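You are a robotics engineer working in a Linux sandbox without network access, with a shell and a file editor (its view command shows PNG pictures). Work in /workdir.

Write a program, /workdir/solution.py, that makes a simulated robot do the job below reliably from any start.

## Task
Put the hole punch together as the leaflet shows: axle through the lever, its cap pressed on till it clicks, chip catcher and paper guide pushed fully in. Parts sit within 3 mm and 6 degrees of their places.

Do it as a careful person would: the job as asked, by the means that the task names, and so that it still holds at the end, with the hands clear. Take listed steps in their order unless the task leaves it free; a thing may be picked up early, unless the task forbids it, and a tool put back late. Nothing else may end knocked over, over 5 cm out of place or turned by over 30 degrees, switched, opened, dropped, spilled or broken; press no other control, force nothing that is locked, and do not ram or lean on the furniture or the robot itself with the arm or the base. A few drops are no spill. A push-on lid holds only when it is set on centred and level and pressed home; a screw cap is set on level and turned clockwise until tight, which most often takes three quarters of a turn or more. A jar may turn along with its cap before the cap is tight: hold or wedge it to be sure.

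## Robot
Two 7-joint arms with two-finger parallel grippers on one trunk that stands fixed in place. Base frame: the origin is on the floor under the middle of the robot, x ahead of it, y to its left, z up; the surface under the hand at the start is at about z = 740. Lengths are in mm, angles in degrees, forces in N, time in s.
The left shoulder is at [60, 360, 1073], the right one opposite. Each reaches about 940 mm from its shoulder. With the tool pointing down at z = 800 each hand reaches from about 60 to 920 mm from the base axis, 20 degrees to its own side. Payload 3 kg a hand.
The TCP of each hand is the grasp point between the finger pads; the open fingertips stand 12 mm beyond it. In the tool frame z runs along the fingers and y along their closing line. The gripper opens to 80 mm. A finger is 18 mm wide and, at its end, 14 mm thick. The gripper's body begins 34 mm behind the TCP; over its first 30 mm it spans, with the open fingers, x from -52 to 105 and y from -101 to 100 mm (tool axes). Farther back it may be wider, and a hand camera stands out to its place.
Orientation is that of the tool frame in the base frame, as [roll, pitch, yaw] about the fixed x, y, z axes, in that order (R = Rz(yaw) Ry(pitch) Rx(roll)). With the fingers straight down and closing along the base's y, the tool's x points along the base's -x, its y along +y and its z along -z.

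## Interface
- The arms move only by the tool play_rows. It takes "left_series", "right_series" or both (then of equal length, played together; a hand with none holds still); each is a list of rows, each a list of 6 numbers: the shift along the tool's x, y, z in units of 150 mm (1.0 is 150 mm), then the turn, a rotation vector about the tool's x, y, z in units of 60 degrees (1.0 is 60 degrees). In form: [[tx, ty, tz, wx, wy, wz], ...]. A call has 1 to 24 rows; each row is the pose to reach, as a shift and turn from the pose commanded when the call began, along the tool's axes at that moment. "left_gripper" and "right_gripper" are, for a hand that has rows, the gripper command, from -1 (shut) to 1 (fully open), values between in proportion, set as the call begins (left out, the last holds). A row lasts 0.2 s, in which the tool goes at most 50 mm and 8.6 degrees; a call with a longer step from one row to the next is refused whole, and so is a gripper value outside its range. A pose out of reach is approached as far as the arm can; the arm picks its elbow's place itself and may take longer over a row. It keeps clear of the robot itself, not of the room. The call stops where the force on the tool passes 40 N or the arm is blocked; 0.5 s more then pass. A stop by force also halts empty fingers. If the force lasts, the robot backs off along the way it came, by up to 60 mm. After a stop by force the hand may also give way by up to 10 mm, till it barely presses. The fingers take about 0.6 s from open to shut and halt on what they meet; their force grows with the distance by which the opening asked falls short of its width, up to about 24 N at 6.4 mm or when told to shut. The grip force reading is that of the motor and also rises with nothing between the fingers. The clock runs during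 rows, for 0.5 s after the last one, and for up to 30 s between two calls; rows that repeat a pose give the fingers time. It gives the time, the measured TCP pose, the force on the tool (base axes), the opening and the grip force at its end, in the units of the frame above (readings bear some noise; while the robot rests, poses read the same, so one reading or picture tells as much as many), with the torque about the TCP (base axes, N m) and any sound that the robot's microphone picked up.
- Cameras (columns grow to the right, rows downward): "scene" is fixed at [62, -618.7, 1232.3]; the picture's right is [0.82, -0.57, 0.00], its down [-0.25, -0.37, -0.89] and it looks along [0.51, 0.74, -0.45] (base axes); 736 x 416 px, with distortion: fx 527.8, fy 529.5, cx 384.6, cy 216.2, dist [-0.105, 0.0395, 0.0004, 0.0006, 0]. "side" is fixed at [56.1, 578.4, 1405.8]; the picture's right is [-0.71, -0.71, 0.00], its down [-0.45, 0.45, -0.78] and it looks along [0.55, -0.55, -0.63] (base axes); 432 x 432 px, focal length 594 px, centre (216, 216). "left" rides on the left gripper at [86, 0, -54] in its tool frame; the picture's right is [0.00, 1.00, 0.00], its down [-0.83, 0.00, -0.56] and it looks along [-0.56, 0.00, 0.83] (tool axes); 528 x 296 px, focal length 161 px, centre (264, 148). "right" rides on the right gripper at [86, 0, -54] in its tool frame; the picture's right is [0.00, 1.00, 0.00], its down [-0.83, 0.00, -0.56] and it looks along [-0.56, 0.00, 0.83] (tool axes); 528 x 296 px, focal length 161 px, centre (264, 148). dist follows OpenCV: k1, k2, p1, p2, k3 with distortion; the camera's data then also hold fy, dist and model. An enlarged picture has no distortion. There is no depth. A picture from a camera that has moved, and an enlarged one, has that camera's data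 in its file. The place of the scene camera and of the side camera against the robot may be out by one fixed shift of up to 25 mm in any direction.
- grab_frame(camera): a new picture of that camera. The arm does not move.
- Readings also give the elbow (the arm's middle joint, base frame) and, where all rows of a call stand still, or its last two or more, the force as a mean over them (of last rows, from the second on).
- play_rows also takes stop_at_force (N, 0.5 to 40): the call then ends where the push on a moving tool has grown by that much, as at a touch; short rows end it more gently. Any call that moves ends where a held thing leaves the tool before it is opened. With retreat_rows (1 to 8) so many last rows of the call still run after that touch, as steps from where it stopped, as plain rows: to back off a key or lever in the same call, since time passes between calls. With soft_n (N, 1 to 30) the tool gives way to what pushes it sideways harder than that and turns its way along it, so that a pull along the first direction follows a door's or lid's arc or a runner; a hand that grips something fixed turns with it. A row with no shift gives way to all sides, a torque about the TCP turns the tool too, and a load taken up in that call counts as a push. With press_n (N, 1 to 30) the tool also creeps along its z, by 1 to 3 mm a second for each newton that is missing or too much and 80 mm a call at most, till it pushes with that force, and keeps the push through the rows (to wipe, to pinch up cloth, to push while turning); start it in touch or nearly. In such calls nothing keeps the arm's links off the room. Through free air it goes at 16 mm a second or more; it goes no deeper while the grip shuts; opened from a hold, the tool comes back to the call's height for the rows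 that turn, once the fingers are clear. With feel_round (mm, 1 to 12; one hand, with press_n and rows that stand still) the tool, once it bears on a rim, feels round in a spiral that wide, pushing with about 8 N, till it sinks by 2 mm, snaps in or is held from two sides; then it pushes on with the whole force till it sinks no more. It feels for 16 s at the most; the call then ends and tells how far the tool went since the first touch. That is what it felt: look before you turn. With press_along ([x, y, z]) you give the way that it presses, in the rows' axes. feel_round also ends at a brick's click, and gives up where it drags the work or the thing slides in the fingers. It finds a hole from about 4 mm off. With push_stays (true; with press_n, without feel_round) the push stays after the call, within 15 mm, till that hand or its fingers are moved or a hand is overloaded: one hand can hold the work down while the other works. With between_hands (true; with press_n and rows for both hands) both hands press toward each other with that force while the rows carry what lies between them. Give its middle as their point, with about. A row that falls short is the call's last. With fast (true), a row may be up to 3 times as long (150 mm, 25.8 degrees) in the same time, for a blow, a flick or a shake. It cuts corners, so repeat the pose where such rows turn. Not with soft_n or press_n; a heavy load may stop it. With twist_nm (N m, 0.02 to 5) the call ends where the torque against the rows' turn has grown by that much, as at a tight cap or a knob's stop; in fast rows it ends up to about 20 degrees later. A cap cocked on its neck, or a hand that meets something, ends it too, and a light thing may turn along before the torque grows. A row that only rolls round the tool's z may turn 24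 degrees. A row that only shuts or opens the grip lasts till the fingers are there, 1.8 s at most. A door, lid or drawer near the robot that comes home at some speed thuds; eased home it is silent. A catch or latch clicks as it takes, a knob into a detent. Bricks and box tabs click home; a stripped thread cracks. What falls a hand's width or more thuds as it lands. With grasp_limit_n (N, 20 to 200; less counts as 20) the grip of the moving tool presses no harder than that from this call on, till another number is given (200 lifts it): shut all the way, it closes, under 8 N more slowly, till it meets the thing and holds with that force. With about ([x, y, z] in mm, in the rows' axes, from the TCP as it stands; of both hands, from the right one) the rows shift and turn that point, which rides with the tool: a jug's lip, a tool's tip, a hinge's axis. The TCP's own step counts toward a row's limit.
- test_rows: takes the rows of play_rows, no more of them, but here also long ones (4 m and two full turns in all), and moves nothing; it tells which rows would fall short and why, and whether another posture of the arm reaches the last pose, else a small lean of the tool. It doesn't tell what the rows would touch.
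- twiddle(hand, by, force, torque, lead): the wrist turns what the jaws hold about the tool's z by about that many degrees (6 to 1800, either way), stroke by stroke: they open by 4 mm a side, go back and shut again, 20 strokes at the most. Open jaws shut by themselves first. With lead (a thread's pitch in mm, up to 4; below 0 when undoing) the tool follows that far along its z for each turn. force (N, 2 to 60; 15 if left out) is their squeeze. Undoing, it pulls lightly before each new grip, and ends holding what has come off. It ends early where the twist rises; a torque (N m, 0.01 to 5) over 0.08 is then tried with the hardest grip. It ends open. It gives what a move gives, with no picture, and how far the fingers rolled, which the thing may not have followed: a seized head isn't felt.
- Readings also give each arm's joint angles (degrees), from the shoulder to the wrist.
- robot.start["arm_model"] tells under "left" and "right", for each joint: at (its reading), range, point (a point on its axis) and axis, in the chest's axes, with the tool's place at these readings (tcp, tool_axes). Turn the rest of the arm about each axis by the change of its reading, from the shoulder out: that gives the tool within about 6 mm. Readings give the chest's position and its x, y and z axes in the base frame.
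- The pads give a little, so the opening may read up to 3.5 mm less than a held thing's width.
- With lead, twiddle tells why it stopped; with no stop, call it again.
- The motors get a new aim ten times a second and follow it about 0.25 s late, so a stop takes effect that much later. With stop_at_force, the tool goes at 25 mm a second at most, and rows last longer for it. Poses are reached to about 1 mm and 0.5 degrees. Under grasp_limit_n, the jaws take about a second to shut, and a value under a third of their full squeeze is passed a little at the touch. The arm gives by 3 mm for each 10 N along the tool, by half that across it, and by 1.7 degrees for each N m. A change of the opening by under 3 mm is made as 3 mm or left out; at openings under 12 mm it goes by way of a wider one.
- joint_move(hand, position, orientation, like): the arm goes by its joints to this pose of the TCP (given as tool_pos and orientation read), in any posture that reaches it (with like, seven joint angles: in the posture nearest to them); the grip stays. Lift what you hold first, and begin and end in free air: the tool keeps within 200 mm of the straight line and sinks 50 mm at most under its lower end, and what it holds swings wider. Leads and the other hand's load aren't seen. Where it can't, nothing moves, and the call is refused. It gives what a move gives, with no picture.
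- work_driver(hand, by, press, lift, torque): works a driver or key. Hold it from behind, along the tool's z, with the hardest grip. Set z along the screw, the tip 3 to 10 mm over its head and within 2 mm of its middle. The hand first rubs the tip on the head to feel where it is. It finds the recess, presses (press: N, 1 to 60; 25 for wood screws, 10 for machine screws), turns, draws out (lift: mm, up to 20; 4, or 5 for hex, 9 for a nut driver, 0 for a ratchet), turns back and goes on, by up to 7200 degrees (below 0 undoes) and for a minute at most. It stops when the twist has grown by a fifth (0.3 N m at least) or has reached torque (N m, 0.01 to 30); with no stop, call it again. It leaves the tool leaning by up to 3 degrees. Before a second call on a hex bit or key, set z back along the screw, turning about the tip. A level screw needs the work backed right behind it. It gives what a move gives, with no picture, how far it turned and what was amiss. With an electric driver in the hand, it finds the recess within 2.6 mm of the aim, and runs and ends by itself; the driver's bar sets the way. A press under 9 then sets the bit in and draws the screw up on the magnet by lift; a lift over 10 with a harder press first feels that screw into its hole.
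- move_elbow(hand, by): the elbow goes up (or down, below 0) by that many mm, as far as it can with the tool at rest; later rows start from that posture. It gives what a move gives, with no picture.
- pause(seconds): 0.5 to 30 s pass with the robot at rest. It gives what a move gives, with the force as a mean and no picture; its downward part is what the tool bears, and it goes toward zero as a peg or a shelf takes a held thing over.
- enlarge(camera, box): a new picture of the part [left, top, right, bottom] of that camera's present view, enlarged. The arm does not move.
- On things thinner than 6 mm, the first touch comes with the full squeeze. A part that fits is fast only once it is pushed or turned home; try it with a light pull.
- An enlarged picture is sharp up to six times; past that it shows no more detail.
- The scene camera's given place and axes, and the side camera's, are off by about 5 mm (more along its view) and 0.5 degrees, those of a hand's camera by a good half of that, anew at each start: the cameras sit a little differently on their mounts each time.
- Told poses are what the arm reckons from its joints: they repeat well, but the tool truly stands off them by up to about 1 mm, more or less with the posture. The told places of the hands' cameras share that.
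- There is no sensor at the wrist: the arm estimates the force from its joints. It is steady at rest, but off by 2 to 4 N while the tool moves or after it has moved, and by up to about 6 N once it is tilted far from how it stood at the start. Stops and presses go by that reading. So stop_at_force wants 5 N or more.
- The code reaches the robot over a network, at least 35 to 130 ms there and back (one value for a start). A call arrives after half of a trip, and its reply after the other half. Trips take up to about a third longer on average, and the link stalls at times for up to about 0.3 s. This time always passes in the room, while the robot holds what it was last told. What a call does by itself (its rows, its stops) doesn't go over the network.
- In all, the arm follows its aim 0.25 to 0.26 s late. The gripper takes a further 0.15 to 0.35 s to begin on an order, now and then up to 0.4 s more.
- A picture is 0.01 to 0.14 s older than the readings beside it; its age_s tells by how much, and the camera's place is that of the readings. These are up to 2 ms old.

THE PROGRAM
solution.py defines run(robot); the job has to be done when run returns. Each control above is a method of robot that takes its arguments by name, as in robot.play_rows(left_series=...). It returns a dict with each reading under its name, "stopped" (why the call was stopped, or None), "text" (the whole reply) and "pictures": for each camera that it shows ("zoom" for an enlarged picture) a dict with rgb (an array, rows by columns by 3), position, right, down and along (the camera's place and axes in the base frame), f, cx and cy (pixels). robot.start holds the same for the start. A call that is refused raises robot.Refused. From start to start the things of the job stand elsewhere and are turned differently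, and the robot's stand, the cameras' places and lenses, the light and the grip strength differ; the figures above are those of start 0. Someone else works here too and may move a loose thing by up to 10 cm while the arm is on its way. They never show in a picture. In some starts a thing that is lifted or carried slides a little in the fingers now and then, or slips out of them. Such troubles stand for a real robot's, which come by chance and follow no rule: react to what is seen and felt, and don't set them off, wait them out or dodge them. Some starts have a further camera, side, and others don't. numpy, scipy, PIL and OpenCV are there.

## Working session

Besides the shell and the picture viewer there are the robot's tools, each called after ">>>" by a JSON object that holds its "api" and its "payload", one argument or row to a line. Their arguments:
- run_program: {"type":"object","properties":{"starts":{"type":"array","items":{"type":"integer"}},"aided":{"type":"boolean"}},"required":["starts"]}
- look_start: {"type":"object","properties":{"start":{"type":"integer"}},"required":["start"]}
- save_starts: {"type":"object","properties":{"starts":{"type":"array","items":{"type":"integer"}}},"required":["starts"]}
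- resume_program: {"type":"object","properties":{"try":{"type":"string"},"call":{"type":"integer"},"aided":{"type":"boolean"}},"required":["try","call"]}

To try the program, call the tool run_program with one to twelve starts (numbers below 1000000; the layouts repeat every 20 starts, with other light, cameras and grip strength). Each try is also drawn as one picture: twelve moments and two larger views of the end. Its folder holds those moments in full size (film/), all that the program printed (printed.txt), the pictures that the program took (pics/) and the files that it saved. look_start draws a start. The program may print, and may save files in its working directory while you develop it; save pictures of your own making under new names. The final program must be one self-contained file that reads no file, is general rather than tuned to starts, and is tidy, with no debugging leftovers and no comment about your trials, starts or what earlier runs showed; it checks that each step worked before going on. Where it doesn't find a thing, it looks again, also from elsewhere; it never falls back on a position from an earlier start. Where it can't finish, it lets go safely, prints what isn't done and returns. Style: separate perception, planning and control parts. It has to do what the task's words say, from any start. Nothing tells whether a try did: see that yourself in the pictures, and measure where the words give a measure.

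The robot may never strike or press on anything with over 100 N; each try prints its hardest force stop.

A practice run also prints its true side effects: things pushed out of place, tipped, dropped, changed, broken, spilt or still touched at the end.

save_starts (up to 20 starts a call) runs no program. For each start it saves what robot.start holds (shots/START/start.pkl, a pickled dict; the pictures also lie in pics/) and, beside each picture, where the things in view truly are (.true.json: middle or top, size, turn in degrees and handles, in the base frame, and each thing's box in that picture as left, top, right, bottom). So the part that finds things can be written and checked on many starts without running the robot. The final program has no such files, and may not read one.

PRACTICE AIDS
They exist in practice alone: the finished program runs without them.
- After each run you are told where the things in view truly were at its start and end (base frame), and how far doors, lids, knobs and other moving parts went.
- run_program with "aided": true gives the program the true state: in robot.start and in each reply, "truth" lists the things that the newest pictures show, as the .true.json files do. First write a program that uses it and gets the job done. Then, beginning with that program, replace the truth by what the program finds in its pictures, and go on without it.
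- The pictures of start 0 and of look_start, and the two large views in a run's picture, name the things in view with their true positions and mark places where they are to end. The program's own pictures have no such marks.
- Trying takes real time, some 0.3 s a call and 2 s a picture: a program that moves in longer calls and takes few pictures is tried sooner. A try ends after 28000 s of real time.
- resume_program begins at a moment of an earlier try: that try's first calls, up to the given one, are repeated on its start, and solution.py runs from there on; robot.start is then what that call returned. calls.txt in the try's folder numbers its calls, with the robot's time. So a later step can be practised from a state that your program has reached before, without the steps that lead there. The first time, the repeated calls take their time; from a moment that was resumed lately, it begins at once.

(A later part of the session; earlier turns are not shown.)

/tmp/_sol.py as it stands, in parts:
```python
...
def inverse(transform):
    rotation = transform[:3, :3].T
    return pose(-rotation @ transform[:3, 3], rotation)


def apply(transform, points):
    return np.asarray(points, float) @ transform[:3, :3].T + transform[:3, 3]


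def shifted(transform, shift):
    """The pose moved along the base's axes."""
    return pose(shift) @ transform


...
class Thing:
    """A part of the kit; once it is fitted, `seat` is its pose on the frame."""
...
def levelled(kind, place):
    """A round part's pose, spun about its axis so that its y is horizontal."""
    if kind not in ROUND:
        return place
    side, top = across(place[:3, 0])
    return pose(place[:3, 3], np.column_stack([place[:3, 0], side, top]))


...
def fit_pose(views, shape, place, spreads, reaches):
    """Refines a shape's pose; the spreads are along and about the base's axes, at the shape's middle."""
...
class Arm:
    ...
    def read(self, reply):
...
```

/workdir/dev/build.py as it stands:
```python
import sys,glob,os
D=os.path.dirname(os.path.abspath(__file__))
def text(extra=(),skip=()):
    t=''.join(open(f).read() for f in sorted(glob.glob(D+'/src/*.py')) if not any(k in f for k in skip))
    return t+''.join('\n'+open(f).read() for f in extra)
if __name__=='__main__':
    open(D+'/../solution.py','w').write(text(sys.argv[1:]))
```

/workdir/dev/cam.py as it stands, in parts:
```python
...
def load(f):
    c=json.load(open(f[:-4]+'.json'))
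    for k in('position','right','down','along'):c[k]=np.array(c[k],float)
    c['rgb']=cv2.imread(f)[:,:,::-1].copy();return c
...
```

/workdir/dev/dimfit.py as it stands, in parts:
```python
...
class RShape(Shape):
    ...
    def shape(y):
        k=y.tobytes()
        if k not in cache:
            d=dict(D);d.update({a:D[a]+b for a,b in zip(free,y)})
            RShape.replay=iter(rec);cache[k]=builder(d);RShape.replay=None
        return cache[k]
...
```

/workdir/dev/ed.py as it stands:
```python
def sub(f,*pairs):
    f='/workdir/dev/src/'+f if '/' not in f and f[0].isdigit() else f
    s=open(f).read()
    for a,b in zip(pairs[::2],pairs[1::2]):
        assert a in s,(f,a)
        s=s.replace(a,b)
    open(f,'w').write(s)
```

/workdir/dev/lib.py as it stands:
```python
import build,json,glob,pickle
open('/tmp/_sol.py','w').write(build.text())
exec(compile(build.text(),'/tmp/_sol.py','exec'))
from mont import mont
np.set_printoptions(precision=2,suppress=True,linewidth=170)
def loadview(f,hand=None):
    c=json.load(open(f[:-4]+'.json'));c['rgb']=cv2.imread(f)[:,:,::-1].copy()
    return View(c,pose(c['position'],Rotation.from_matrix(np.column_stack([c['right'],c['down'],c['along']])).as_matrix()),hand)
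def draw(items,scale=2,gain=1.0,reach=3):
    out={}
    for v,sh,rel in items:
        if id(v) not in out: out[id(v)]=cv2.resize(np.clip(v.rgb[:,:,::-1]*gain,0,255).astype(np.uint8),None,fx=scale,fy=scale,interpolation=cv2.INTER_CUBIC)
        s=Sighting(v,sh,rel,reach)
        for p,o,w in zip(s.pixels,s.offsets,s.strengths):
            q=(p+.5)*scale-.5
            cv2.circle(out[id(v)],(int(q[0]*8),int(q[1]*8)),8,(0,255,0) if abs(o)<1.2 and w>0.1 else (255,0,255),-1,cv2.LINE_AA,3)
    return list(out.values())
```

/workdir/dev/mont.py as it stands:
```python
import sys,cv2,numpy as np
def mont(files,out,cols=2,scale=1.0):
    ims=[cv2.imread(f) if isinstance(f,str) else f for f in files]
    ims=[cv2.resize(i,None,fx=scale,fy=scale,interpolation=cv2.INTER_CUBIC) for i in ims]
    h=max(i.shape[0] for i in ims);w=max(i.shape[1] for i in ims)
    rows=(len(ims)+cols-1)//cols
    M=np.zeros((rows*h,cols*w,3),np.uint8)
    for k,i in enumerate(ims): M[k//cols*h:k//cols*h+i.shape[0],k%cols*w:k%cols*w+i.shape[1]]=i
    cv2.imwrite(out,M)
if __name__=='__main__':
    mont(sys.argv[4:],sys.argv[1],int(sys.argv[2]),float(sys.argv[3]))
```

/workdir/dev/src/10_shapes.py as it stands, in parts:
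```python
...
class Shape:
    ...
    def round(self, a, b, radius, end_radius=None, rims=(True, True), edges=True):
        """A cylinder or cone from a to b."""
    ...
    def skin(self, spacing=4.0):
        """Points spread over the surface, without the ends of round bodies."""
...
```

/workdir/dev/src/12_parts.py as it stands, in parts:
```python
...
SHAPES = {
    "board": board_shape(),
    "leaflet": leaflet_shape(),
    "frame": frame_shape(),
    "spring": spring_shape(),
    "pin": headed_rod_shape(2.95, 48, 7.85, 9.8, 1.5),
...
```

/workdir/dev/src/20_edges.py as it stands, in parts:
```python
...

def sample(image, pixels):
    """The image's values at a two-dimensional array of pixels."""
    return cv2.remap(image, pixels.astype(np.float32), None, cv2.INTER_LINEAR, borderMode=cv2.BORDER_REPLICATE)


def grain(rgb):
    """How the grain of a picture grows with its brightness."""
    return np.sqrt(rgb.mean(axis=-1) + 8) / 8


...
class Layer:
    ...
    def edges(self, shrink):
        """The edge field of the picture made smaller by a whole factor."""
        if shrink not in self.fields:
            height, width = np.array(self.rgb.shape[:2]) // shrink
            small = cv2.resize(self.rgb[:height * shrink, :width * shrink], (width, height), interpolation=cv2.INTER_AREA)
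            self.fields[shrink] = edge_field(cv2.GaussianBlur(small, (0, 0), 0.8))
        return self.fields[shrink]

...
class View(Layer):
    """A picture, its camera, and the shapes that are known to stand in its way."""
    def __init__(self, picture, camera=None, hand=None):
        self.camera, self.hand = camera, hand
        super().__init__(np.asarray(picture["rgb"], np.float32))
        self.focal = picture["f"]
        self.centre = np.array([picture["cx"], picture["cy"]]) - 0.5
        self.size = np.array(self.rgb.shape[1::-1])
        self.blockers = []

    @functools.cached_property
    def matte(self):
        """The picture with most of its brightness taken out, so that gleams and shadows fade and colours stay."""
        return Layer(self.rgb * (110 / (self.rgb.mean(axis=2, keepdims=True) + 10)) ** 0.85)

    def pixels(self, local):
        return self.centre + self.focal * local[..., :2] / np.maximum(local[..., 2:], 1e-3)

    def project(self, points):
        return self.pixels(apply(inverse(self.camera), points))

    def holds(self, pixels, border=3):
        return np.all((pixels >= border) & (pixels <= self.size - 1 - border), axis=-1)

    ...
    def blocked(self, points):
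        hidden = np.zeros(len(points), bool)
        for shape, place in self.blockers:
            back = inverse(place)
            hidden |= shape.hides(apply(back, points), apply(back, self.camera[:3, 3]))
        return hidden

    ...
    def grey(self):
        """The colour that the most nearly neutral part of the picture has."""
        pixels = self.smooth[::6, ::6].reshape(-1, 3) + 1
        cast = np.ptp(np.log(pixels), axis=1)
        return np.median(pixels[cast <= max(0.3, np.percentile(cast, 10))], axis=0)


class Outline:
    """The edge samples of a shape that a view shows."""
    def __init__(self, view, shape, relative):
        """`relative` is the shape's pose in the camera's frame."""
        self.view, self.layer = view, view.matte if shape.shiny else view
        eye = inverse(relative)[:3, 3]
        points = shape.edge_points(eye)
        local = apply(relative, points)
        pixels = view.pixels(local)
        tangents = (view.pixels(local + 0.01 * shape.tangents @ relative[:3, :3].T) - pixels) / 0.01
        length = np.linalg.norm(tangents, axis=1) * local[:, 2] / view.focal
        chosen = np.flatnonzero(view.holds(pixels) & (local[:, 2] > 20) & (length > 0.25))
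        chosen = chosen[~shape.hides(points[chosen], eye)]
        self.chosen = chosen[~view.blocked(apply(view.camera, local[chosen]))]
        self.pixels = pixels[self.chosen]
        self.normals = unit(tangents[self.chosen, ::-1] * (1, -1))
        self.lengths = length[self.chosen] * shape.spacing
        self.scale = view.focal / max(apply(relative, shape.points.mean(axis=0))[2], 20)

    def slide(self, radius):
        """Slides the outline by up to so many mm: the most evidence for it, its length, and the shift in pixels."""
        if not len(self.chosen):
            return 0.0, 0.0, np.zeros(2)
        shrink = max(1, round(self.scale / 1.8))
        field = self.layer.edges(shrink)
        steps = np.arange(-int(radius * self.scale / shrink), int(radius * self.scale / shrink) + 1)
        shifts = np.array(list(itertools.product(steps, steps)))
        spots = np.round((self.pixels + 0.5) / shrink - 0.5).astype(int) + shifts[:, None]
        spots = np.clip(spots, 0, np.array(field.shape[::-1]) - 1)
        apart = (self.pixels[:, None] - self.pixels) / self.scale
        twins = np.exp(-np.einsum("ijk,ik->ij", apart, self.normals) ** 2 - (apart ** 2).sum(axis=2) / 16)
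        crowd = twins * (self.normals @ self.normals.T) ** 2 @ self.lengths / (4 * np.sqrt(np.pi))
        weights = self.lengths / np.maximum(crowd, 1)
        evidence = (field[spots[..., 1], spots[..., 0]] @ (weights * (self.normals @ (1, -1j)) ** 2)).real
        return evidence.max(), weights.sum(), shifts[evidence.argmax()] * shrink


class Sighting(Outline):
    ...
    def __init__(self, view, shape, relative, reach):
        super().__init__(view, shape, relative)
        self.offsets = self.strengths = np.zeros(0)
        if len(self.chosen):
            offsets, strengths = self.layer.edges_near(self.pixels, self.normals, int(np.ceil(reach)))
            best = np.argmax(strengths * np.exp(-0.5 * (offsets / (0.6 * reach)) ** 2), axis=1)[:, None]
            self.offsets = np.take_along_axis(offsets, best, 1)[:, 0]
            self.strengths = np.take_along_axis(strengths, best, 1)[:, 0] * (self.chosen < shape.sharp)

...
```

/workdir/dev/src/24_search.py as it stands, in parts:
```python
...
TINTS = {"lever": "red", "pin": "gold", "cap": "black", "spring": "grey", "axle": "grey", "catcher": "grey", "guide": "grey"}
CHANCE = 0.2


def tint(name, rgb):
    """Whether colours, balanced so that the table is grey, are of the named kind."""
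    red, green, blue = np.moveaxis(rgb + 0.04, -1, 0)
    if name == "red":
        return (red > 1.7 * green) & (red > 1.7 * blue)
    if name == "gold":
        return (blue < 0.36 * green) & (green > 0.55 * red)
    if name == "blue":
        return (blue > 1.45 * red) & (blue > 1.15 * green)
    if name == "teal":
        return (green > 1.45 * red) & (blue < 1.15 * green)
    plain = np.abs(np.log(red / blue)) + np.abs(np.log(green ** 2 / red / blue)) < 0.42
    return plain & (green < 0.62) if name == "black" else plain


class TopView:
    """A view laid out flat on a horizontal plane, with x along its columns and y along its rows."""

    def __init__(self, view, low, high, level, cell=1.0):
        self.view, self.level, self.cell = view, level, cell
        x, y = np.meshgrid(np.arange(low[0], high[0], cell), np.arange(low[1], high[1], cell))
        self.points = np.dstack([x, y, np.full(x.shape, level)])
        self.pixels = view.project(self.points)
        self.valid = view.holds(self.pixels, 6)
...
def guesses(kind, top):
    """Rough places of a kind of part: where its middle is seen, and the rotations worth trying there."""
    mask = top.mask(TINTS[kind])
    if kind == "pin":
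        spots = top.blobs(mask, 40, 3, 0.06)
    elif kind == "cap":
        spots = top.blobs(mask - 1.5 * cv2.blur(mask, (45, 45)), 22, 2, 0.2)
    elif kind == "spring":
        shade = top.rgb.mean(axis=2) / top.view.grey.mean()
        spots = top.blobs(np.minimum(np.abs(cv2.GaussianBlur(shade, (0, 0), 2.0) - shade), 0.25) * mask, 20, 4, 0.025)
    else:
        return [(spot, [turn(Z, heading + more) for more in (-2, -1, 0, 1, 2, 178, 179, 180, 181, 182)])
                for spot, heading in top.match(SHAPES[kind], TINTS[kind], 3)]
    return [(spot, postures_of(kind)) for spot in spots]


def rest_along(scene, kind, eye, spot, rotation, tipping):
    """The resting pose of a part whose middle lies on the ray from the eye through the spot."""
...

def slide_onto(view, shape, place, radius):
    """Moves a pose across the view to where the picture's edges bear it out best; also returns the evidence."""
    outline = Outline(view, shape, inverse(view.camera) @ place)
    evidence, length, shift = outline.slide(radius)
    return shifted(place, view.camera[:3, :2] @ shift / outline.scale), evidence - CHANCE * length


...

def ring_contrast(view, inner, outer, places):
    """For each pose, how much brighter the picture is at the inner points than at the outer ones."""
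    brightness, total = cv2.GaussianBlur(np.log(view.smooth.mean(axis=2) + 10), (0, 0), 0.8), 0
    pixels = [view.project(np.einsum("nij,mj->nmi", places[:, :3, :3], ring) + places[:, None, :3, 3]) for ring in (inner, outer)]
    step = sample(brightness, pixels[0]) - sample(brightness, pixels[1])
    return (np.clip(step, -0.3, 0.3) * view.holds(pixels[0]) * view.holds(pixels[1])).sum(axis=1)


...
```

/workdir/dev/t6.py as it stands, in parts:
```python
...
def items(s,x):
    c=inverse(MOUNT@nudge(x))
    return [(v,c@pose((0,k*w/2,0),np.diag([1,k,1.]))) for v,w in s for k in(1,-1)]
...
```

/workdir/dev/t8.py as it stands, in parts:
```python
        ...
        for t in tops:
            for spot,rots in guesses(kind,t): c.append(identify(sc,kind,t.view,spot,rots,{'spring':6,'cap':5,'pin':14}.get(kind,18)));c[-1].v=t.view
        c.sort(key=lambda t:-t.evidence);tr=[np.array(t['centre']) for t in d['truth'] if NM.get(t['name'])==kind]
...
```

View /tmp/m.png

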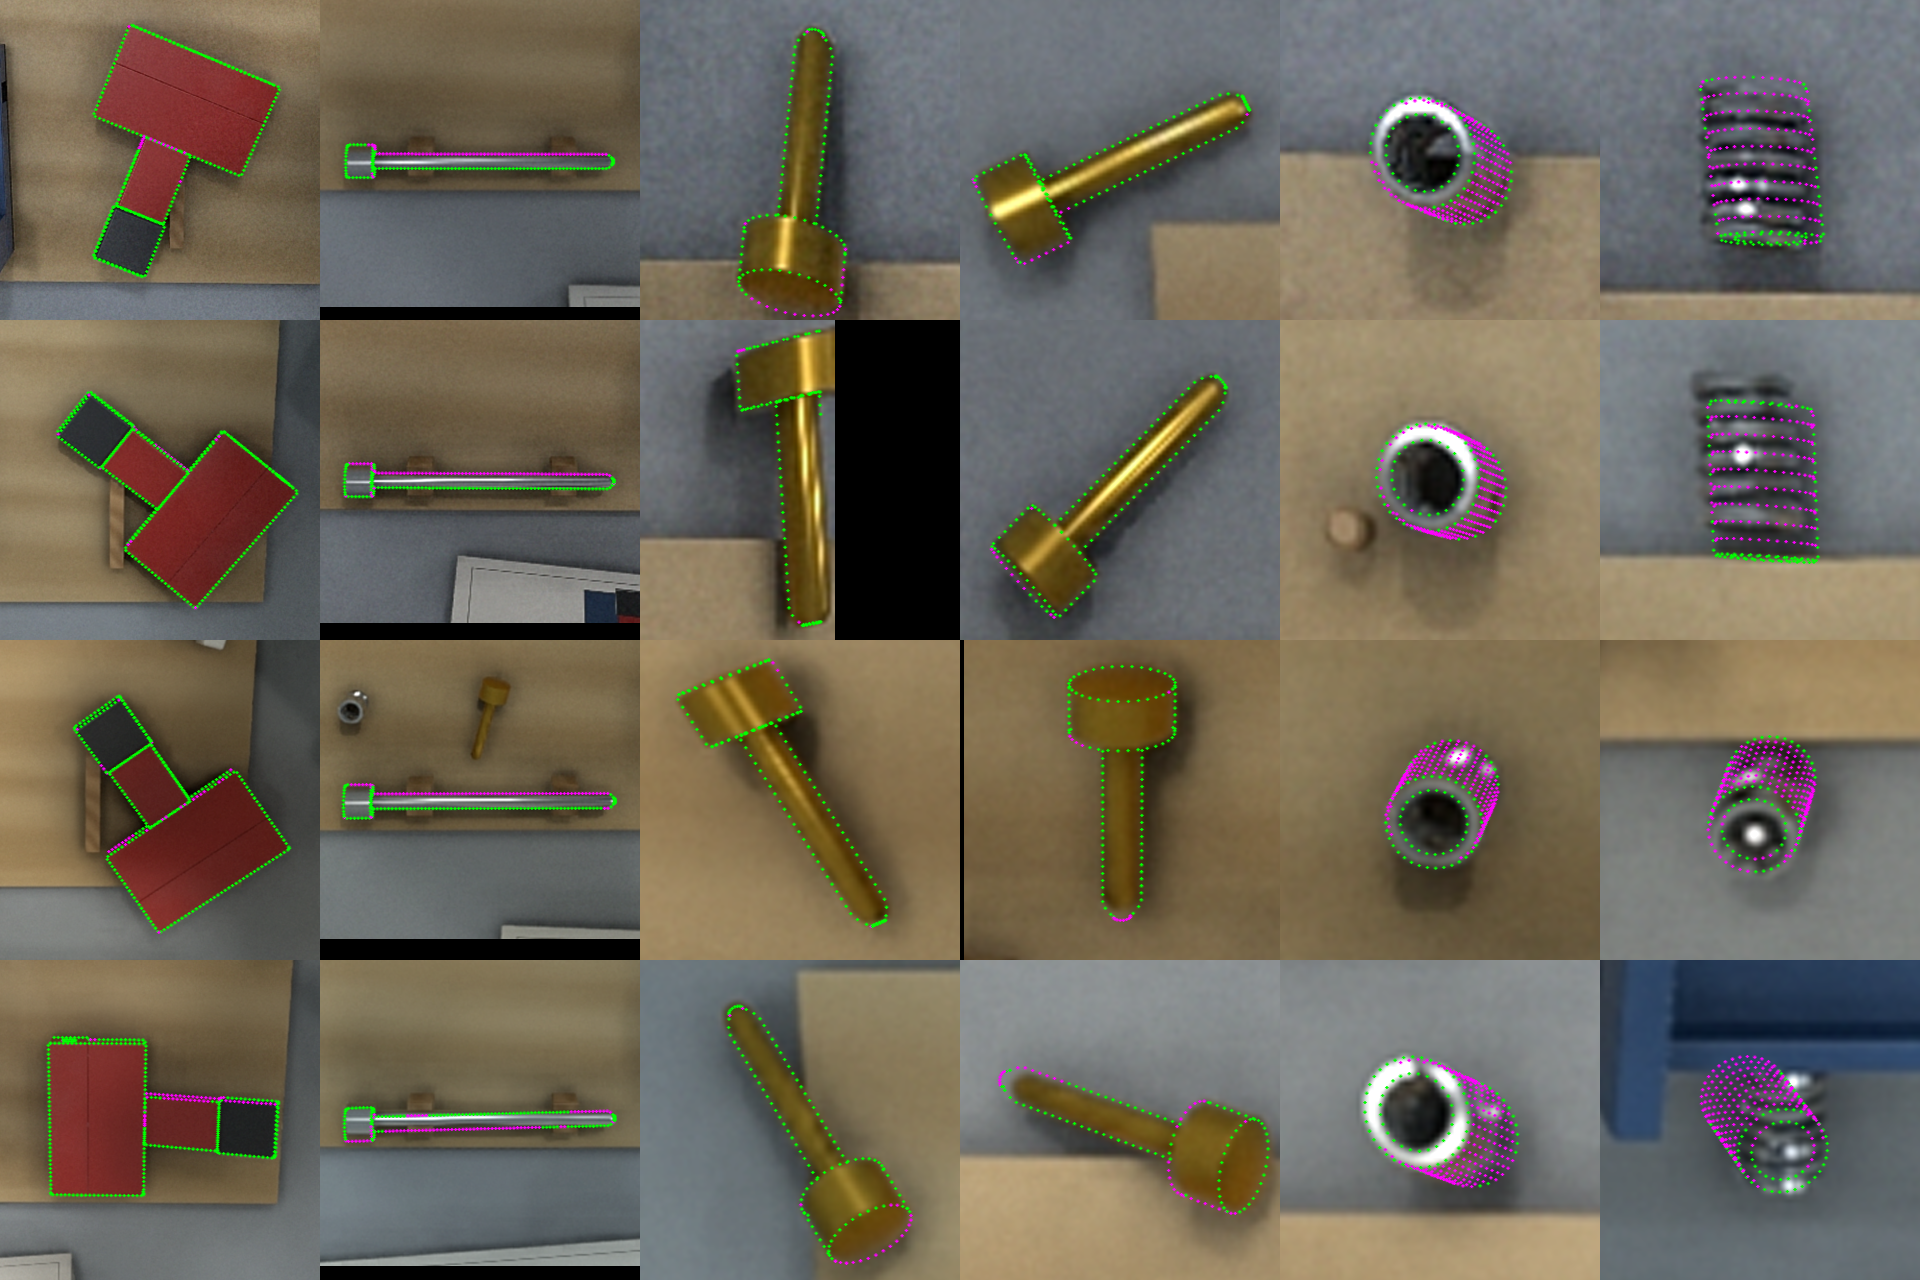

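```bash
cd /workdir/dev; python3 - <<'E'
from ed import sub
sub('20_edges.py','''        evidence = (field[spots[..., 1], spots[..., 0]] @ (weights * (self.normals @ (1, -1j)) ** 2)).real
        return evidence.max(), weights.sum(), shifts[evidence.argmax()] * shrink
''','''        doubled = (self.normals @ (1, -1j)) ** 2
        lengthwise = (1 + np.cos(np.angle(doubled) - np.angle(weights @ doubled))) / 2
        support = (field[spots[..., 1], spots[..., 0]] * doubled).real
        shares = [np.maximum(support @ (weights * part), 0) / (weights @ part + 1) for part in (lengthwise, 1 - lengthwise)]
        evidence = np.sqrt(shares[0] * shares[1]) * weights.sum()
        return evidence.max(), weights @ np.where(self.sharp, 1, 0.4), shifts[evidence.argmax()] * shrink
''','''        self.lengths = length''','''        self.sharp = self.chosen < shape.sharp
        self.lengths = length''','* (self.chosen < shape.sharp)','* self.sharp','''the most evidence for it, its length, and the shift in pixels."""''','''the most evidence for it, its length, and the shift in pixels.

        Edges along and across the outline's main direction must both be borne out, so that a mere line counts little.
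        """''')
E
(python3 t8.py 32 23 25 26 22 > /tmp/a.txt &  python3 t8.py 34 35 36 37 38 > /tmp/b.txt; wait); cat /tmp/a.txt /tmp/b.txt | grep -v leaf | cut -c1-95 | sort -k2,2 -s
```

```text
32 axle 3.3s *58 0.36 e1 | 23 0.31 e6 | 4 0.21 e33 | -4 0.19 e99 | -17 0.13 e79 | -39 0.09 e462
23 axle 3.3s *67 0.52 e14 | 57 0.36 e1 | -10 0.16 e80 | -11 0.17 e34 | -31 0.11 e48 | -69 0.00 
25 axle 3.4s *68 0.39 e1 | 54 0.49 e18 | 2 0.21 e35 | 2 0.21 e94 | -20 0.12 e104 | -73 0.00 e47
26 axle 3.2s *46 0.33 e2 | 1 0.20 e48 | -22 0.14 e463 | -25 0.08 e45 | -35 0.00 e2 | -35 0.09 e
22 axle 3.3s *68 0.55 e13 | 60 0.37 e2 | 13 0.24 e51 | 3 0.21 e48 | -25 0.12 e281 | -28 0.08 e7
34 axle 3.3s *65 0.38 e2 | 35 0.30 e480 | -1 0.20 e48 | -6 0.18 e95 | -17 0.14 e57 | -36 0.00 e
35 axle 3.3s *51 0.34 e1 | 31 0.35 e6 | 14 0.24 e98 | 6 0.22 e35 | -44 0.01 e42 | -63 0.02 e334
36 axle 3.2s *56 0.36 e2 | 6 0.22 e34 | -6 0.18 e51 | -37 0.10 e463 | -38 0.00 e16 | -45 0.00 e
37 axle 2.9s *57 0.50 e12 | -1 0.20 e34 | -17 0.15 e13 | -27 0.09 e95 | -39 0.09 e462 | -53 0.0
38 axle 3.0s *62 0.38 e1 | 59 0.49 e14 | -20 0.15 e49 | -25 0.12 e57 | -40 0.00 e38 | -72 0.00 
32 cap 0.7s *26 0.53 e1 | -4 0.17 e304 | -6 0.15 e270 | -7 0.13 e296
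23 cap 0.7s *25 0.51 e1 | 2 0.22 e306 | -7 0.13 e611 | -9 0.10 e558
25 cap 0.7s *26 0.55 e1 | -0 0.19 e489 | -5 0.14 e585 | -10 0.08 e629
26 cap 0.8s *26 0.45 e4 | 1 0.21 e301 | -1 0.19 e497 | -2 0.18 e306
22 cap 0.8s *29 0.52 e8 | 11 0.30 e298 | -14 0.04 e629 | -16 0.03 e561
34 cap 0.7s *28 0.57 e1 | 0 0.20 e555 | -2 0.18 e265 | -9 0.09 e627
35 cap 0.7s *25 0.52 e1 | 3 0.23 e213 | -6 0.12 e459 | -8 0.10 e568
36 cap 0.7s *29 0.46 e4 | -5 0.14 e708 | -5 0.16 e467 | -9 0.11 e534
37 cap 0.7s *22 0.49 e1 | -5 0.15 e387 | -13 0.05 e626 | -15 0.04 e625
38 cap 0.7s *23 0.51 e1 | 0 0.20 e308 | -7 0.12 e557 | -12 0.07 e623
32 catcher 6.9s *254 0.46 e1 | 126 0.38 e1 | 45 0.24 e19 | -78 0.11 e328 | -162 0.00 e31 | -167
23 catcher 7.0s *176 0.38 e1 | -18 0.18 e495 | -53 0.15 e15 | -65 0.12 e615 | -106 0.09 e487 | 
25 catcher 6.4s *206 0.41 e1 | 24 0.24 e247 | -84 0.11 e541 | -105 0.09 e645 | -161 0.03 e171 |
26 catcher 7.1s *291 0.48 e0 | 249 0.46 e1 | -93 0.09 e36 | -110 0.09 e39 | -170 0.01 e19 | -19
22 catcher 6.3s *164 0.41 e2 | 53 0.35 e1 | -65 0.13 e292 | -99 0.00 e51 | -144 0.05 e481 | -16
34 catcher 6.2s *215 0.47 e1 | -30 0.16 e577 | -71 0.08 e263 | -95 0.10 e651 | -149 0.03 e134 |
35 catcher 6.9s *181 0.45 e0 | 160 0.38 e2 | 50 0.25 e16 | -25 0.16 e278 | -186 0.00 e258 | -19
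36 catcher 6.6s *132 0.34 e8 | 21 0.23 e403 | -1 0.20 e409 | -37 0.15 e567 | -149 0.04 e618 | -
37 catcher 7.0s *236 0.43 e1 | 163 0.43 e1 | 65 0.29 e19 | -120 0.08 e400 | -176 0.01 e387 | -1
38 catcher 6.1s *260 0.45 e1 | 185 0.39 e1 | 6 0.21 e20 | -37 0.16 e10 | -192 0.00 e350 | -196 
32 guide 3.4s *93 0.42 e1 | 58 0.38 e433 | 41 0.31 e14 | -78 0.06 e468 | -84 0.05 e481 | -101 0
23 guide 3.6s *120 0.41 e2 | -35 0.09 e472 | -48 0.11 e321 | -94 0.03 e520 | -94 0.02 e467 | -1
25 guide 3.6s *127 0.52 e2 | -33 0.12 e51 | -53 0.00 e389 | -57 0.10 e423 | -83 0.05 e438 | -99
26 guide 3.4s *157 0.49 e0 | 69 0.44 e482 | -38 0.13 e498 | -43 0.12 e28 | -67 0.08 e514 | -96 
22 guide 3.1s *149 0.47 e1 | -31 0.12 e29 | -38 0.07 e459 | -45 0.12 e501 | -97 0.03 e517 | -98
34 guide 3.5s *118 0.41 e2 | 10 0.23 e493 | -41 0.13 e515 | -71 0.08 e531 | -75 0.07 e464 | -89
35 guide 3.4s *130 0.44 e2 | -21 0.13 e421 | -56 0.00 e446 | -89 0.04 e487 | -101 0.02 e417 | -
36 guide 3.4s *139 0.56 e1 | 7 0.22 e482 | -33 0.13 e47 | -39 0.13 e503 | -68 0.08 e519 | -91 0
37 guide 3.4s *119 0.49 e2 | -46 0.03 e426 | -70 0.08 e473 | -83 0.00 e359 | -101 0.02 e437 | -
38 guide 3.3s *132 0.44 e0 | 73 0.43 e506 | -46 0.12 e37 | -90 0.02 e474 | -105 0.01 e536 | -11
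32 lever 5.5s *166 0.47 e2 | 96 0.33 e3 | 29 0.24 e87 | -77 0.07 e66 | -85 0.07 e50 | -94 0.06 
23 lever 5.2s *253 0.56 e2 | 14 0.22 e85 | -26 0.16 e35 | -80 0.00 e80 | -115 0.01 e43 | -131 0
25 lever 5.6s *281 0.59 e2 | -40 0.15 e37 | -51 0.14 e65 | -97 0.00 e120 | -106 0.00 e102 | -13
26 lever 5.8s *271 0.54 e2 | 60 0.27 e97 | 48 0.28 e18 | 13 0.22 e86 | -62 0.10 e69 | -88 0.08 
22 lever 5.6s *232 0.50 e1 | 63 0.28 e122 | 46 0.29 e17 | 11 0.21 e88 | -90 0.07 e87 | -97 0.06
34 lever 5.8s *194 0.44 e2 | 42 0.27 e17 | 40 0.25 e97 | -23 0.17 e86 | -68 0.09 e66 | -77 0.10
35 lever 5.7s *181 0.44 e1 | -74 0.10 e68 | -75 0.09 e66 | -114 0.00 e123 | -114 0.01 e76 | -12
36 lever 5.4s *253 0.49 e3 | 36 0.24 e90 | -11 0.19 e44 | -70 0.06 e13 | -91 0.02 e111 | -117 0
37 lever 5.5s *229 0.49 e1 | 108 0.37 e2 | 25 0.23 e87 | -30 0.16 e38 | -96 0.04 e51 | -137 0.0
38 lever 5.3s *309 0.60 e3 | -29 0.17 e37 | -74 0.12 e67 | -94 0.04 e112 | -99 0.04 e93 | -109 
32 pin 1.3s *16 0.31 e2 | *7 0.28 e33 | -4 0.16 e34
23 pin 1.2s *35 0.55 e1 | *30 0.39 e1 | -20 0.08 e13
25 pin 1.7s *46 0.49 e1 | *43 0.48 e2 | 43 0.49 e0 | 39 0.46 e3
26 pin 1.4s *41 0.47 e2 | *30 0.39 e3 | -15 0.10 e12
22 pin 1.9s *48 0.52 e1 | *39 0.44 e1 | -11 0.09 e25 | -13 0.09 e27
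34 pin 1.3s *33 0.42 e1 | *21 0.42 e1 | 20 0.42 e1
35 pin 1.2s *26 0.39 e2 | *3 0.22 e25 | -19 0.09 e9
36 pin 1.7s *38 0.46 e3 | 11 0.28 e1 | *2 0.23 e28 | -15 0.10 e11
37 pin 1.2s *41 0.45 e1 | *36 0.44 e1 | 34 0.44 e2
38 pin 1.2s *27 0.38 e2 | *-2 0.19 e20 | -10 0.13 e10
32 spring 1.5s *23 0.38 e1 | *21 0.37 e1 | 19 0.39 e1 | 19 0.36 e6 | -5 0.17 e485 | -12 0.13 e4
23 spring 1.4s *33 0.57 e2 | *28 0.43 e2 | 25 0.40 e1 | 23 0.38 e5 | 9 0.26 e376 | -7 0.16 e504
25 spring 1.3s *19 0.39 e0 | *11 0.30 e4 | -0 0.20 e24 | -3 0.17 e1 | -8 0.15 e383 | -10 0.13 e
26 spring 1.4s *30 0.47 e1 | 21 0.39 e2 | *2 0.22 e5 | -5 0.16 e441 | -10 0.13 e487 | -11 0.12 
22 spring 1.6s *36 0.47 e2 | 27 0.51 e1 | *22 0.41 e0 | 20 0.35 e3 | 2 0.21 e158 | -0 0.20 e615
34 spring 1.4s *38 0.47 e2 | *29 0.44 e2 | 27 0.75 e2 | 25 0.48 e2 | -9 0.14 e547 | -9 0.14 e37
35 spring 1.4s *27 0.54 e0 | *25 0.50 e1 | 22 0.37 e1 | 12 0.29 e1 | -3 0.18 e250 | -3 0.16 e11
36 spring 1.4s *34 0.47 e2 | 32 0.59 e2 | *25 0.54 e2 | 24 0.38 e3 | -0 0.20 e181 | -1 0.20 e18
37 spring 1.5s *29 0.51 e1 | *26 0.45 e1 | 22 0.39 e0 | 4 0.24 e168 | -2 0.17 e193 | -9 0.14 e5
38 spring 1.4s *25 0.38 e1 | 24 0.52 e1 | *0 0.20 e167 | -6 0.17 e293 | -7 0.16 e611 | -18 0.07
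```

```bash
cd /workdir/dev; python3 - <<'E'
from ed import sub
s=open('src/24_search.py').read()
i=s.index('def tint(name');j=s.index('class TopView:')
tint=s[i:j];s=s[:i]+s[j:];open('src/24_search.py','w').write(s)
sub('20_edges.py','def grain(rgb):',tint+'def grain(rgb):',
'''    def pixels(self, local):''','''    @functools.cache
    def tinted(self, name):
        return cv2.blur(tint(name, self.smooth / self.grey).astype(np.float32), (3, 3))

    def pixels(self, local):''',
'''        self.view, self.layer = view, view.matte if shape.shiny else view
''','''        self.view, self.layer = view, view.matte if shape.shiny else view
        self.shape, self.relative = shape, relative
''',
'''    def slide(self, radius):
        """Slides the outline by up to so many mm: the most evidence for it, its length, and the shift in pixels.

        Edges along and across the outline's main direction must both be borne out, so that a mere line counts little.
        """
        if not len(self.chosen):
            return 0.0, 0.0, np.zeros(2)
        shrink = max(1, round(self.scale / 1.8))
        field = self.layer.edges(shrink)
        steps = np.arange(-int(radius * self.scale / shrink), int(radius * self.scale / shrink) + 1)
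        shifts = np.array(list(itertools.product(steps, steps)))
        spots''','''    def slide(self, radius, colour=None):
        """Slides the outline by up to so many mm: the most evidence for it, the share of it seen there, and the shift."""
        if len(self.chosen) < 5:
            return 0.0, 0.0, np.zeros(2)
        shrink = max(1, round(self.scale / 1.8))
        steps = np.arange(-int(radius * self.scale / shrink), int(radius * self.scale / shrink) + 1)
        shifts = np.array(list(itertools.product(steps, steps)))
        shares, length = self.edge_shares(shifts, shrink)
        evidence = (shares - CHANCE) * length
        if colour:
            filled, area = self.colour_shares(shifts * shrink, colour)
            shares = shares * np.minimum(1, filled / 0.45)
            evidence = (shares - CHANCE) * length + (0 if colour == "grey" else 0.2 * area * (filled - 0.5))
        best = evidence.argmax()
        return evidence[best], shares[best], shifts[best] * shrink

    def colour_shares(self, shifts, colour):
        """For each shift, the share of the shape's area that has the colour; and that area."""
        cell = max(2.0, self.shape.extent / 15)
        local = apply(self.relative, self.shape.skin(cell))
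        pixels = self.view.pixels(local)
        pixels = pixels[self.view.holds(pixels) & ~self.view.blocked(apply(self.view.camera, local))]
        pixels = pixels[np.unique(np.round(pixels / self.scale / cell) @ (1, 1j), return_index=True)[1]]
        if not len(pixels):
            return np.zeros(len(shifts)), 0.0
        pixels = pixels.mean(axis=0) + 0.92 * (pixels - pixels.mean(axis=0))
        return sample(self.view.tinted(colour), pixels + shifts[:, None]).mean(axis=1), len(pixels) * cell ** 2

    def edge_shares(self, shifts, shrink):
        """For each shift, the share of the outline that edges bear out; and the outline's length.

        Edges along and across the outline's main direction must both be there, so that a mere line counts little.
        """
        field = self.layer.edges(shrink)
        spots''','''        evidence = np.sqrt(shares[0] * shares[1]) * weights.sum()
        return evidence.max(), weights @ np.where(self.sharp, 1, 0.4), shifts[evidence.argmax()] * shrink
''','''        length = weights @ np.where(self.sharp, 1, 0.4)
        return np.sqrt(shares[0] * shares[1]) * weights.sum() / length, length
''','def sample(image','CHANCE = 0.2\n\n\ndef sample(image')
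s=open('src/20_edges.py').read()
s=s.replace('''    @functools.cache
    def tinted(self, name):
        return cv2.blur(tint(name, self.smooth / self.grey).astype(np.float32), (3, 3))
''','''    def tinted(self, name):
        if name not in self.fields:
            self.fields[name] = cv2.blur(tint(name, self.smooth / self.grey).astype(np.float32), (3, 3))
        return self.fields[name]
''')
open('src/20_edges.py','w').write(s)
s=open('src/24_search.py').read()
i=s.index('def slide_onto(');j=s.index('def ring_contrast(')
s=s[:i]+'''def slide_onto(view, kind, place, radius):
    """Moves a pose across the view to where the picture bears it out best; also returns the evidence."""
    outline = Outline(view, SHAPES[kind], inverse(view.camera) @ place)
    evidence, _, shift = outline.slide(radius, TINTS.get(kind))
    return shifted(place, view.camera[:3, :2] @ shift / outline.scale), evidence


def appraise(views, kind, place):
    """A part at this pose, with the evidence for it in all views and the share of its outline in the best."""
    slides = [Outline(view, SHAPES[kind], inverse(view.camera) @ place).slide(1.0, TINTS.get(kind)) for view in views]
    thing = Thing(kind, levelled(kind, place))
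    thing.evidence, thing.share = sum(slide[0] for slide in slides), max(slides, key=lambda slide: slide[0])[1]
    return thing


def reaches_for(view, spot, distances):
    """Search distances in mm, turned into pixels at a spot."""
    return np.maximum(np.array(distances) * view.focal / np.linalg.norm(spot - view.camera[:3, 3]), 2.5)


def identify(scene, kind, views, spot, rotations, radius):
    """The best fit of a resting part round a spot of the first view."""
    view, shape, eye = views[0], SHAPES[kind], views[0].camera[:3, 3]
    tries = [(*slide_onto(view, kind, rest_along(scene, kind, eye, spot, rotation, 24), radius), rotation)
             for rotation in rotations]
    found = []
    for (place, _, rotation), tipping in itertools.product(sorted(tries, key=lambda item: -item[1])[:3], (24, 0)):
        middle = apply(place, shape.middle)
        place, _ = slide_onto(view, kind, rest_along(scene, kind, eye, middle, rotation, tipping), 4)
        place = fit_pose(views, shape, place, (3, 3, 0.7, 2, 2, 6), reaches_for(view, middle, (3, 2, 1.5, 1, 0.7)))
        found.append(appraise(views, kind, place))
    return max(found, key=lambda thing: thing.evidence)


'''+s[j:]
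s=s.replace("CHANCE = 0.2\n","").replace("for more in (-2, -1, 0, 1, 2, 178, 179, 180, 181, 182)","for more in (-1.5, 0, 1.5, 178.5, 180, 181.5)")
open('src/24_search.py','w').write(s)
sub('t8.py',"identify(sc,kind,t.view,","identify(sc,kind,[t.view]+[o.view for o in tops if o is not t],")
E
(python3 t8.py 32 23 25 26 22 > /tmp/a.txt &  python3 t8.py 34 35 36 37 38 > /tmp/b.txt; wait); cat /tmp/a.txt /tmp/b.txt | grep -v leaf | cut -d'|' -f1-4 | sort -k2,2 -s
```

```text
32 axle 3.8s *26 0.33 e14 | 9 0.43 e14 | -8 0.19 e34 | -46 0.13 e48 
23 axle 3.7s *18 0.35 e1 | -7 0.50 e14 | -19 0.22 e48 | -47 0.17 e35 
25 axle 3.9s *31 0.39 e1 | 7 0.23 e34 | -9 0.39 e14 | -40 0.18 e34 
26 axle 3.6s *18 0.35 e3 | 17 0.35 e3 | 5 0.21 e484 | -12 0.23 e47 
22 axle 3.7s *39 0.56 e14 | 23 0.37 e2 | -15 0.23 e47 | -32 0.21 e51 
34 axle 3.9s *35 0.30 e480 | 33 0.40 e3 | 9 0.37 e15 | -12 0.23 e48 
35 axle 3.7s *24 0.37 e2 | 6 0.23 e36 | -6 0.23 e72 | -37 0.37 e6 
36 axle 3.5s *17 0.35 e4 | 4 0.42 e15 | -14 0.24 e34 | -19 0.21 e73 
37 axle 3.9s *29 0.38 e14 | 22 0.50 e13 | -24 0.21 e35 | -41 0.16 e78 
38 axle 3.7s *42 0.41 e15 | 23 0.37 e3 | -17 0.22 e47 | -57 0.14 e53 
32 cap 1.1s *43 0.53 e4 | 16 0.16 e304 | -18 0.11 e271 | -20 0.13 e294
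23 cap 1.1s *56 0.47 e0 | 30 0.12 e611 | 10 0.11 e561 | -6 0.23 e306
25 cap 1.2s *49 0.56 e1 | 29 0.00 e625 | -2 0.00 e588 | -53 0.09 e488
26 cap 1.1s *56 0.52 e1 | 12 0.17 e499 | -14 0.18 e299 | -14 0.15 e301
22 cap 1.2s *65 0.30 e298 | 53 0.55 e2 | 14 0.03 e624 | 12 0.00 e546
34 cap 1.1s *52 0.56 e1 | 48 0.18 e265 | 44 0.16 e716 | 19 0.10 e618
35 cap 1.0s *50 0.52 e1 | 46 0.16 e216 | 28 0.07 e570 | 21 0.09 e617
36 cap 1.1s *52 0.56 e1 | 25 0.14 e708 | -18 0.00 e545 | -69 0.13 e463
37 cap 1.1s *46 0.44 e1 | -2 0.00 e621 | -7 0.00 e618 | -20 0.15 e387
38 cap 1.1s *56 0.20 e301 | 53 0.48 e0 | 6 0.22 e556 | -2 0.00 e618
32 catcher 7.5s *325 0.46 e1 | 300 0.41 e1 | 36 0.25 e18 | -118 0.00 e332 
23 catcher 7.0s *176 0.38 e1 | -8 0.00 e9 | -71 0.12 e605 | -135 0.17 e495 
25 catcher 7.3s *204 0.41 e1 | -89 0.00 e645 | -109 0.00 e123 | -141 0.29 e247 
26 catcher 7.9s *404 0.40 e1 | 386 0.44 e2 | -243 0.12 e36 | -246 0.09 e40 
22 catcher 7.2s *249 0.41 e2 | 164 0.32 e1 | -182 0.02 e488 | -189 0.00 e264 
34 catcher 6.8s *218 0.47 e1 | -58 0.11 e577 | -80 0.00 e144 | -94 0.00 e651 
35 catcher 7.6s *342 0.45 e1 | 341 0.45 e1 | 121 0.29 e15 | -178 0.23 e280 
36 catcher 6.8s *125 0.33 e5 | -40 0.00 e567 | -80 0.23 e403 | -87 0.22 e409 
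37 catcher 7.5s *389 0.41 e1 | 387 0.41 e1 | 105 0.25 e20 | -109 0.00 e400 
38 catcher 7.0s *347 0.37 e2 | 345 0.38 e2 | -5 0.23 e20 | -137 0.16 e11 
32 guide 4.0s *154 0.45 e2 | -21 0.29 e14 | -72 0.33 e431 | -106 0.00 e482 
23 guide 3.7s *121 0.42 e2 | -116 0.00 e550 | -129 0.15 e471 | -135 0.00 e520 
25 guide 3.9s *124 0.48 e2 | -77 0.25 e372 | -93 0.12 e48 | -99 0.00 e452 
26 guide 3.8s *158 0.49 e0 | -40 0.44 e481 | -40 0.00 e29 | -93 0.13 e498 
22 guide 3.6s *150 0.47 e1 | -30 0.00 e29 | -81 0.31 e469 | -99 0.13 e457 
34 guide 4.1s *118 0.41 e2 | -89 0.00 e48 | -89 0.00 e531 | -90 0.14 e515 
35 guide 3.8s *168 0.44 e1 | -27 0.48 e440 | -116 0.00 e492 | -128 0.00 e464 
36 guide 3.9s *139 0.56 e1 | -32 0.00 e47 | -97 0.00 e533 | -108 0.12 e504 
37 guide 4.3s *120 0.46 e2 | -124 0.00 e474 | -135 0.00 e454 | -137 0.11 e423 
38 guide 4.4s *132 0.44 e0 | -7 0.20 e349 | -47 0.41 e508 | -124 0.00 e570 
32 lever 6.3s *1627 0.45 e1 | 1603 0.33 e1 | 919 0.31 e87 | 510 0.00 e48 
23 lever 5.7s *933 0.55 e2 | 606 0.18 e89 | 388 0.00 e21 | -350 0.00 e56 
25 lever 5.9s *1070 0.59 e2 | 584 0.00 e15 | 220 0.00 e45 | -939 0.05 e78 
26 lever 6.5s *2261 0.56 e1 | 1378 0.24 e13 | 1020 0.14 e87 | 925 0.07 e85 
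22 lever 5.9s *2090 0.43 e1 | 1317 0.00 e15 | 950 0.23 e88 | 862 0.23 e90 
34 lever 5.9s *2116 0.61 e1 | 1297 0.24 e14 | 908 0.09 e39 | 863 0.05 e86 
35 lever 6.1s *1217 0.43 e1 | 277 0.00 e50 | 118 0.02 e53 | -410 0.00 e76 
36 lever 5.9s *1252 0.45 e3 | 668 0.19 e93 | 530 0.00 e21 | -50 0.00 e62 
37 lever 5.6s *1420 0.49 e1 | 712 0.20 e87 | 676 0.00 e17 | 465 0.08 e27 
38 lever 5.5s *1274 0.59 e2 | 366 0.09 e18 | 258 0.00 e50 | -36 0.00 e61 
32 pin 2.1s *42 0.44 e1 | 39 0.44 e1 | *-4 0.00 e2
23 pin 1.9s *12 0.38 e1 | *-9 0.51 e2 | -15 0.00 e25
25 pin 3.0s *125 0.49 e1 | 125 0.49 e1 | *95 0.48 e2 | 80 0.39 e1
26 pin 2.0s *37 0.47 e1 | *-7 0.28 e6 | -83 0.13 e11
22 pin 3.0s *18 0.44 e1 | *9 0.33 e2 | 6 0.52 e1 | -74 0.17 e26
34 pin 2.1s *40 0.44 e1 | *17 0.42 e1 | 15 0.42 e1
35 pin 1.8s *51 0.38 e2 | *-6 0.00 e0 | -49 0.11 e24
36 pin 2.8s *-14 0.30 e2 | -14 0.29 e2 | *-70 0.17 e28 | -78 0.00 e31
37 pin 2.0s *71 0.44 e2 | 69 0.45 e2 | *32 0.44 e1
38 pin 1.9s *57 0.38 e1 | *-12 0.00 e27 | -36 0.19 e9
32 spring 2.6s *34 0.34 e2 | 31 0.36 e6 | *31 0.40 e1 | 29 0.35 e1 
23 spring 2.5s *45 0.40 e5 | *45 0.40 e1 | 41 0.40 e2 | 37 0.58 e2 
25 spring 2.3s *19 0.39 e0 | *4 0.23 e1 | 0 0.31 e4 | -1 0.27 e22 
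26 spring 2.4s *36 0.50 e1 | 27 0.39 e3 | *-4 0.00 e441 | -7 0.22 e6 
22 spring 2.5s *58 0.45 e1 | 51 0.47 e2 | *35 0.41 e1 | 30 0.35 e3 
34 spring 2.5s *57 0.47 e2 | *48 0.45 e2 | 46 0.47 e1 | -8 0.00 e590 
35 spring 2.6s *48 0.54 e1 | 48 0.54 e1 | *33 0.49 e1 | 33 0.49 e1 
36 spring 2.5s *64 0.46 e2 | *50 0.39 e2 | 49 0.38 e2 | -4 0.00 e577 
37 spring 2.4s *48 0.51 e1 | *45 0.43 e1 | 45 0.44 e1 | 4 0.24 e168 
38 spring 2.1s *40 0.38 e1 | 38 0.53 e1 | *8 0.27 e302 | 0 0.20 e167 
```

```bash
cd /workdir/dev; cat > t9.py <<'E'
from lib import *
S=pickle.load(open('survey.pkl','rb'));ims=[];ims2=[]
for s,d in S.items():
  for h in('left','right'):
    v=View(d[h][0],d[h][1],h);F=d['F']
    w=sample(v.smooth,v.project(F+np.array([[(x,y,0) for x in(-100,-90) for y in np.arange(-100,100,5)]])))[0]/v.grey+.04
    o=''
    for t in d['truth']:
        if t['name'] in('punch pin','lever axle'):
            p=v.project(np.array(t['centre'],float))
            if v.holds(p,40):
                u,q=p.astype(int)
                if t['name']=='punch pin':
                    c=v.smooth[q-6:q+7,u-6:u+7].reshape(-1,3)/v.grey+.04;o+=' %.2f'%np.percentile(c[:,2]/c[:,1],25)
                elif h=='right':
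                    ims.append(np.clip(np.vstack([v.rgb[q-20:q+20,u-130:u+130]*1.3,v.matte.rgb[q-20:q+20,u-130:u+130]*1.3])[:,:,::-1],0,255).astype(np.uint8))
    print(s,h,v.grey.round(),'wood b/g %.2f g/r %.2f'%(np.median(w[:,2]/w[:,1]),np.median(w[:,1]/w[:,0])),'gold',o)
mont(ims,'/tmp/m.png',3,2.4)
E
python3 t9.py
```

```text
22 left [76. 76. 74.] wood b/g 0.73 g/r 0.83 gold  0.31 0.39
22 right [86. 87. 87.] wood b/g 0.73 g/r 0.83 gold  0.39 0.29
23 left [ 93.  99. 103.] wood b/g 0.74 g/r 0.83 gold  0.40
23 right [84. 87. 91.] wood b/g 0.74 g/r 0.83 gold  0.36
25 left [93. 95. 93.] wood b/g 0.74 g/r 0.83 gold  0.33
25 right [85. 89. 89.] wood b/g 0.73 g/r 0.83 gold  0.33 0.33
26 left [102. 106. 108.] wood b/g 0.74 g/r 0.83 gold  0.35
26 right [ 88.  96. 100.] wood b/g 0.74 g/r 0.83 gold  0.35 0.35
32 left [80. 85. 91.] wood b/g 0.74 g/r 0.84 gold  0.36
32 right [74. 78. 82.] wood b/g 0.74 g/r 0.84 gold  0.39 0.39
34 left [103. 105. 103.] wood b/g 0.74 g/r 0.84 gold  0.29
34 right [91. 93. 93.] wood b/g 0.74 g/r 0.83 gold  0.34 0.35
35 left [ 92. 101. 105.] wood b/g 0.74 g/r 0.84 gold  0.35
35 right [76. 83. 86.] wood b/g 0.74 g/r 0.83 gold  0.35 0.40
36 left [ 87.  95. 101.] wood b/g 0.75 g/r 0.84 gold  0.51
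36 right [100. 108. 114.] wood b/g 0.74 g/r 0.84 gold  0.37 0.53
37 left [84. 87. 91.] wood b/g 0.74 g/r 0.84 gold  0.42
37 right [84. 85. 86.] wood b/g 0.74 g/r 0.84 gold  0.36 0.31
38 left [79. 88. 91.] wood b/g 0.75 g/r 0.84 gold  0.35
38 right [72. 79. 82.] wood b/g 0.73 g/r 0.84 gold  0.37 0.34
```

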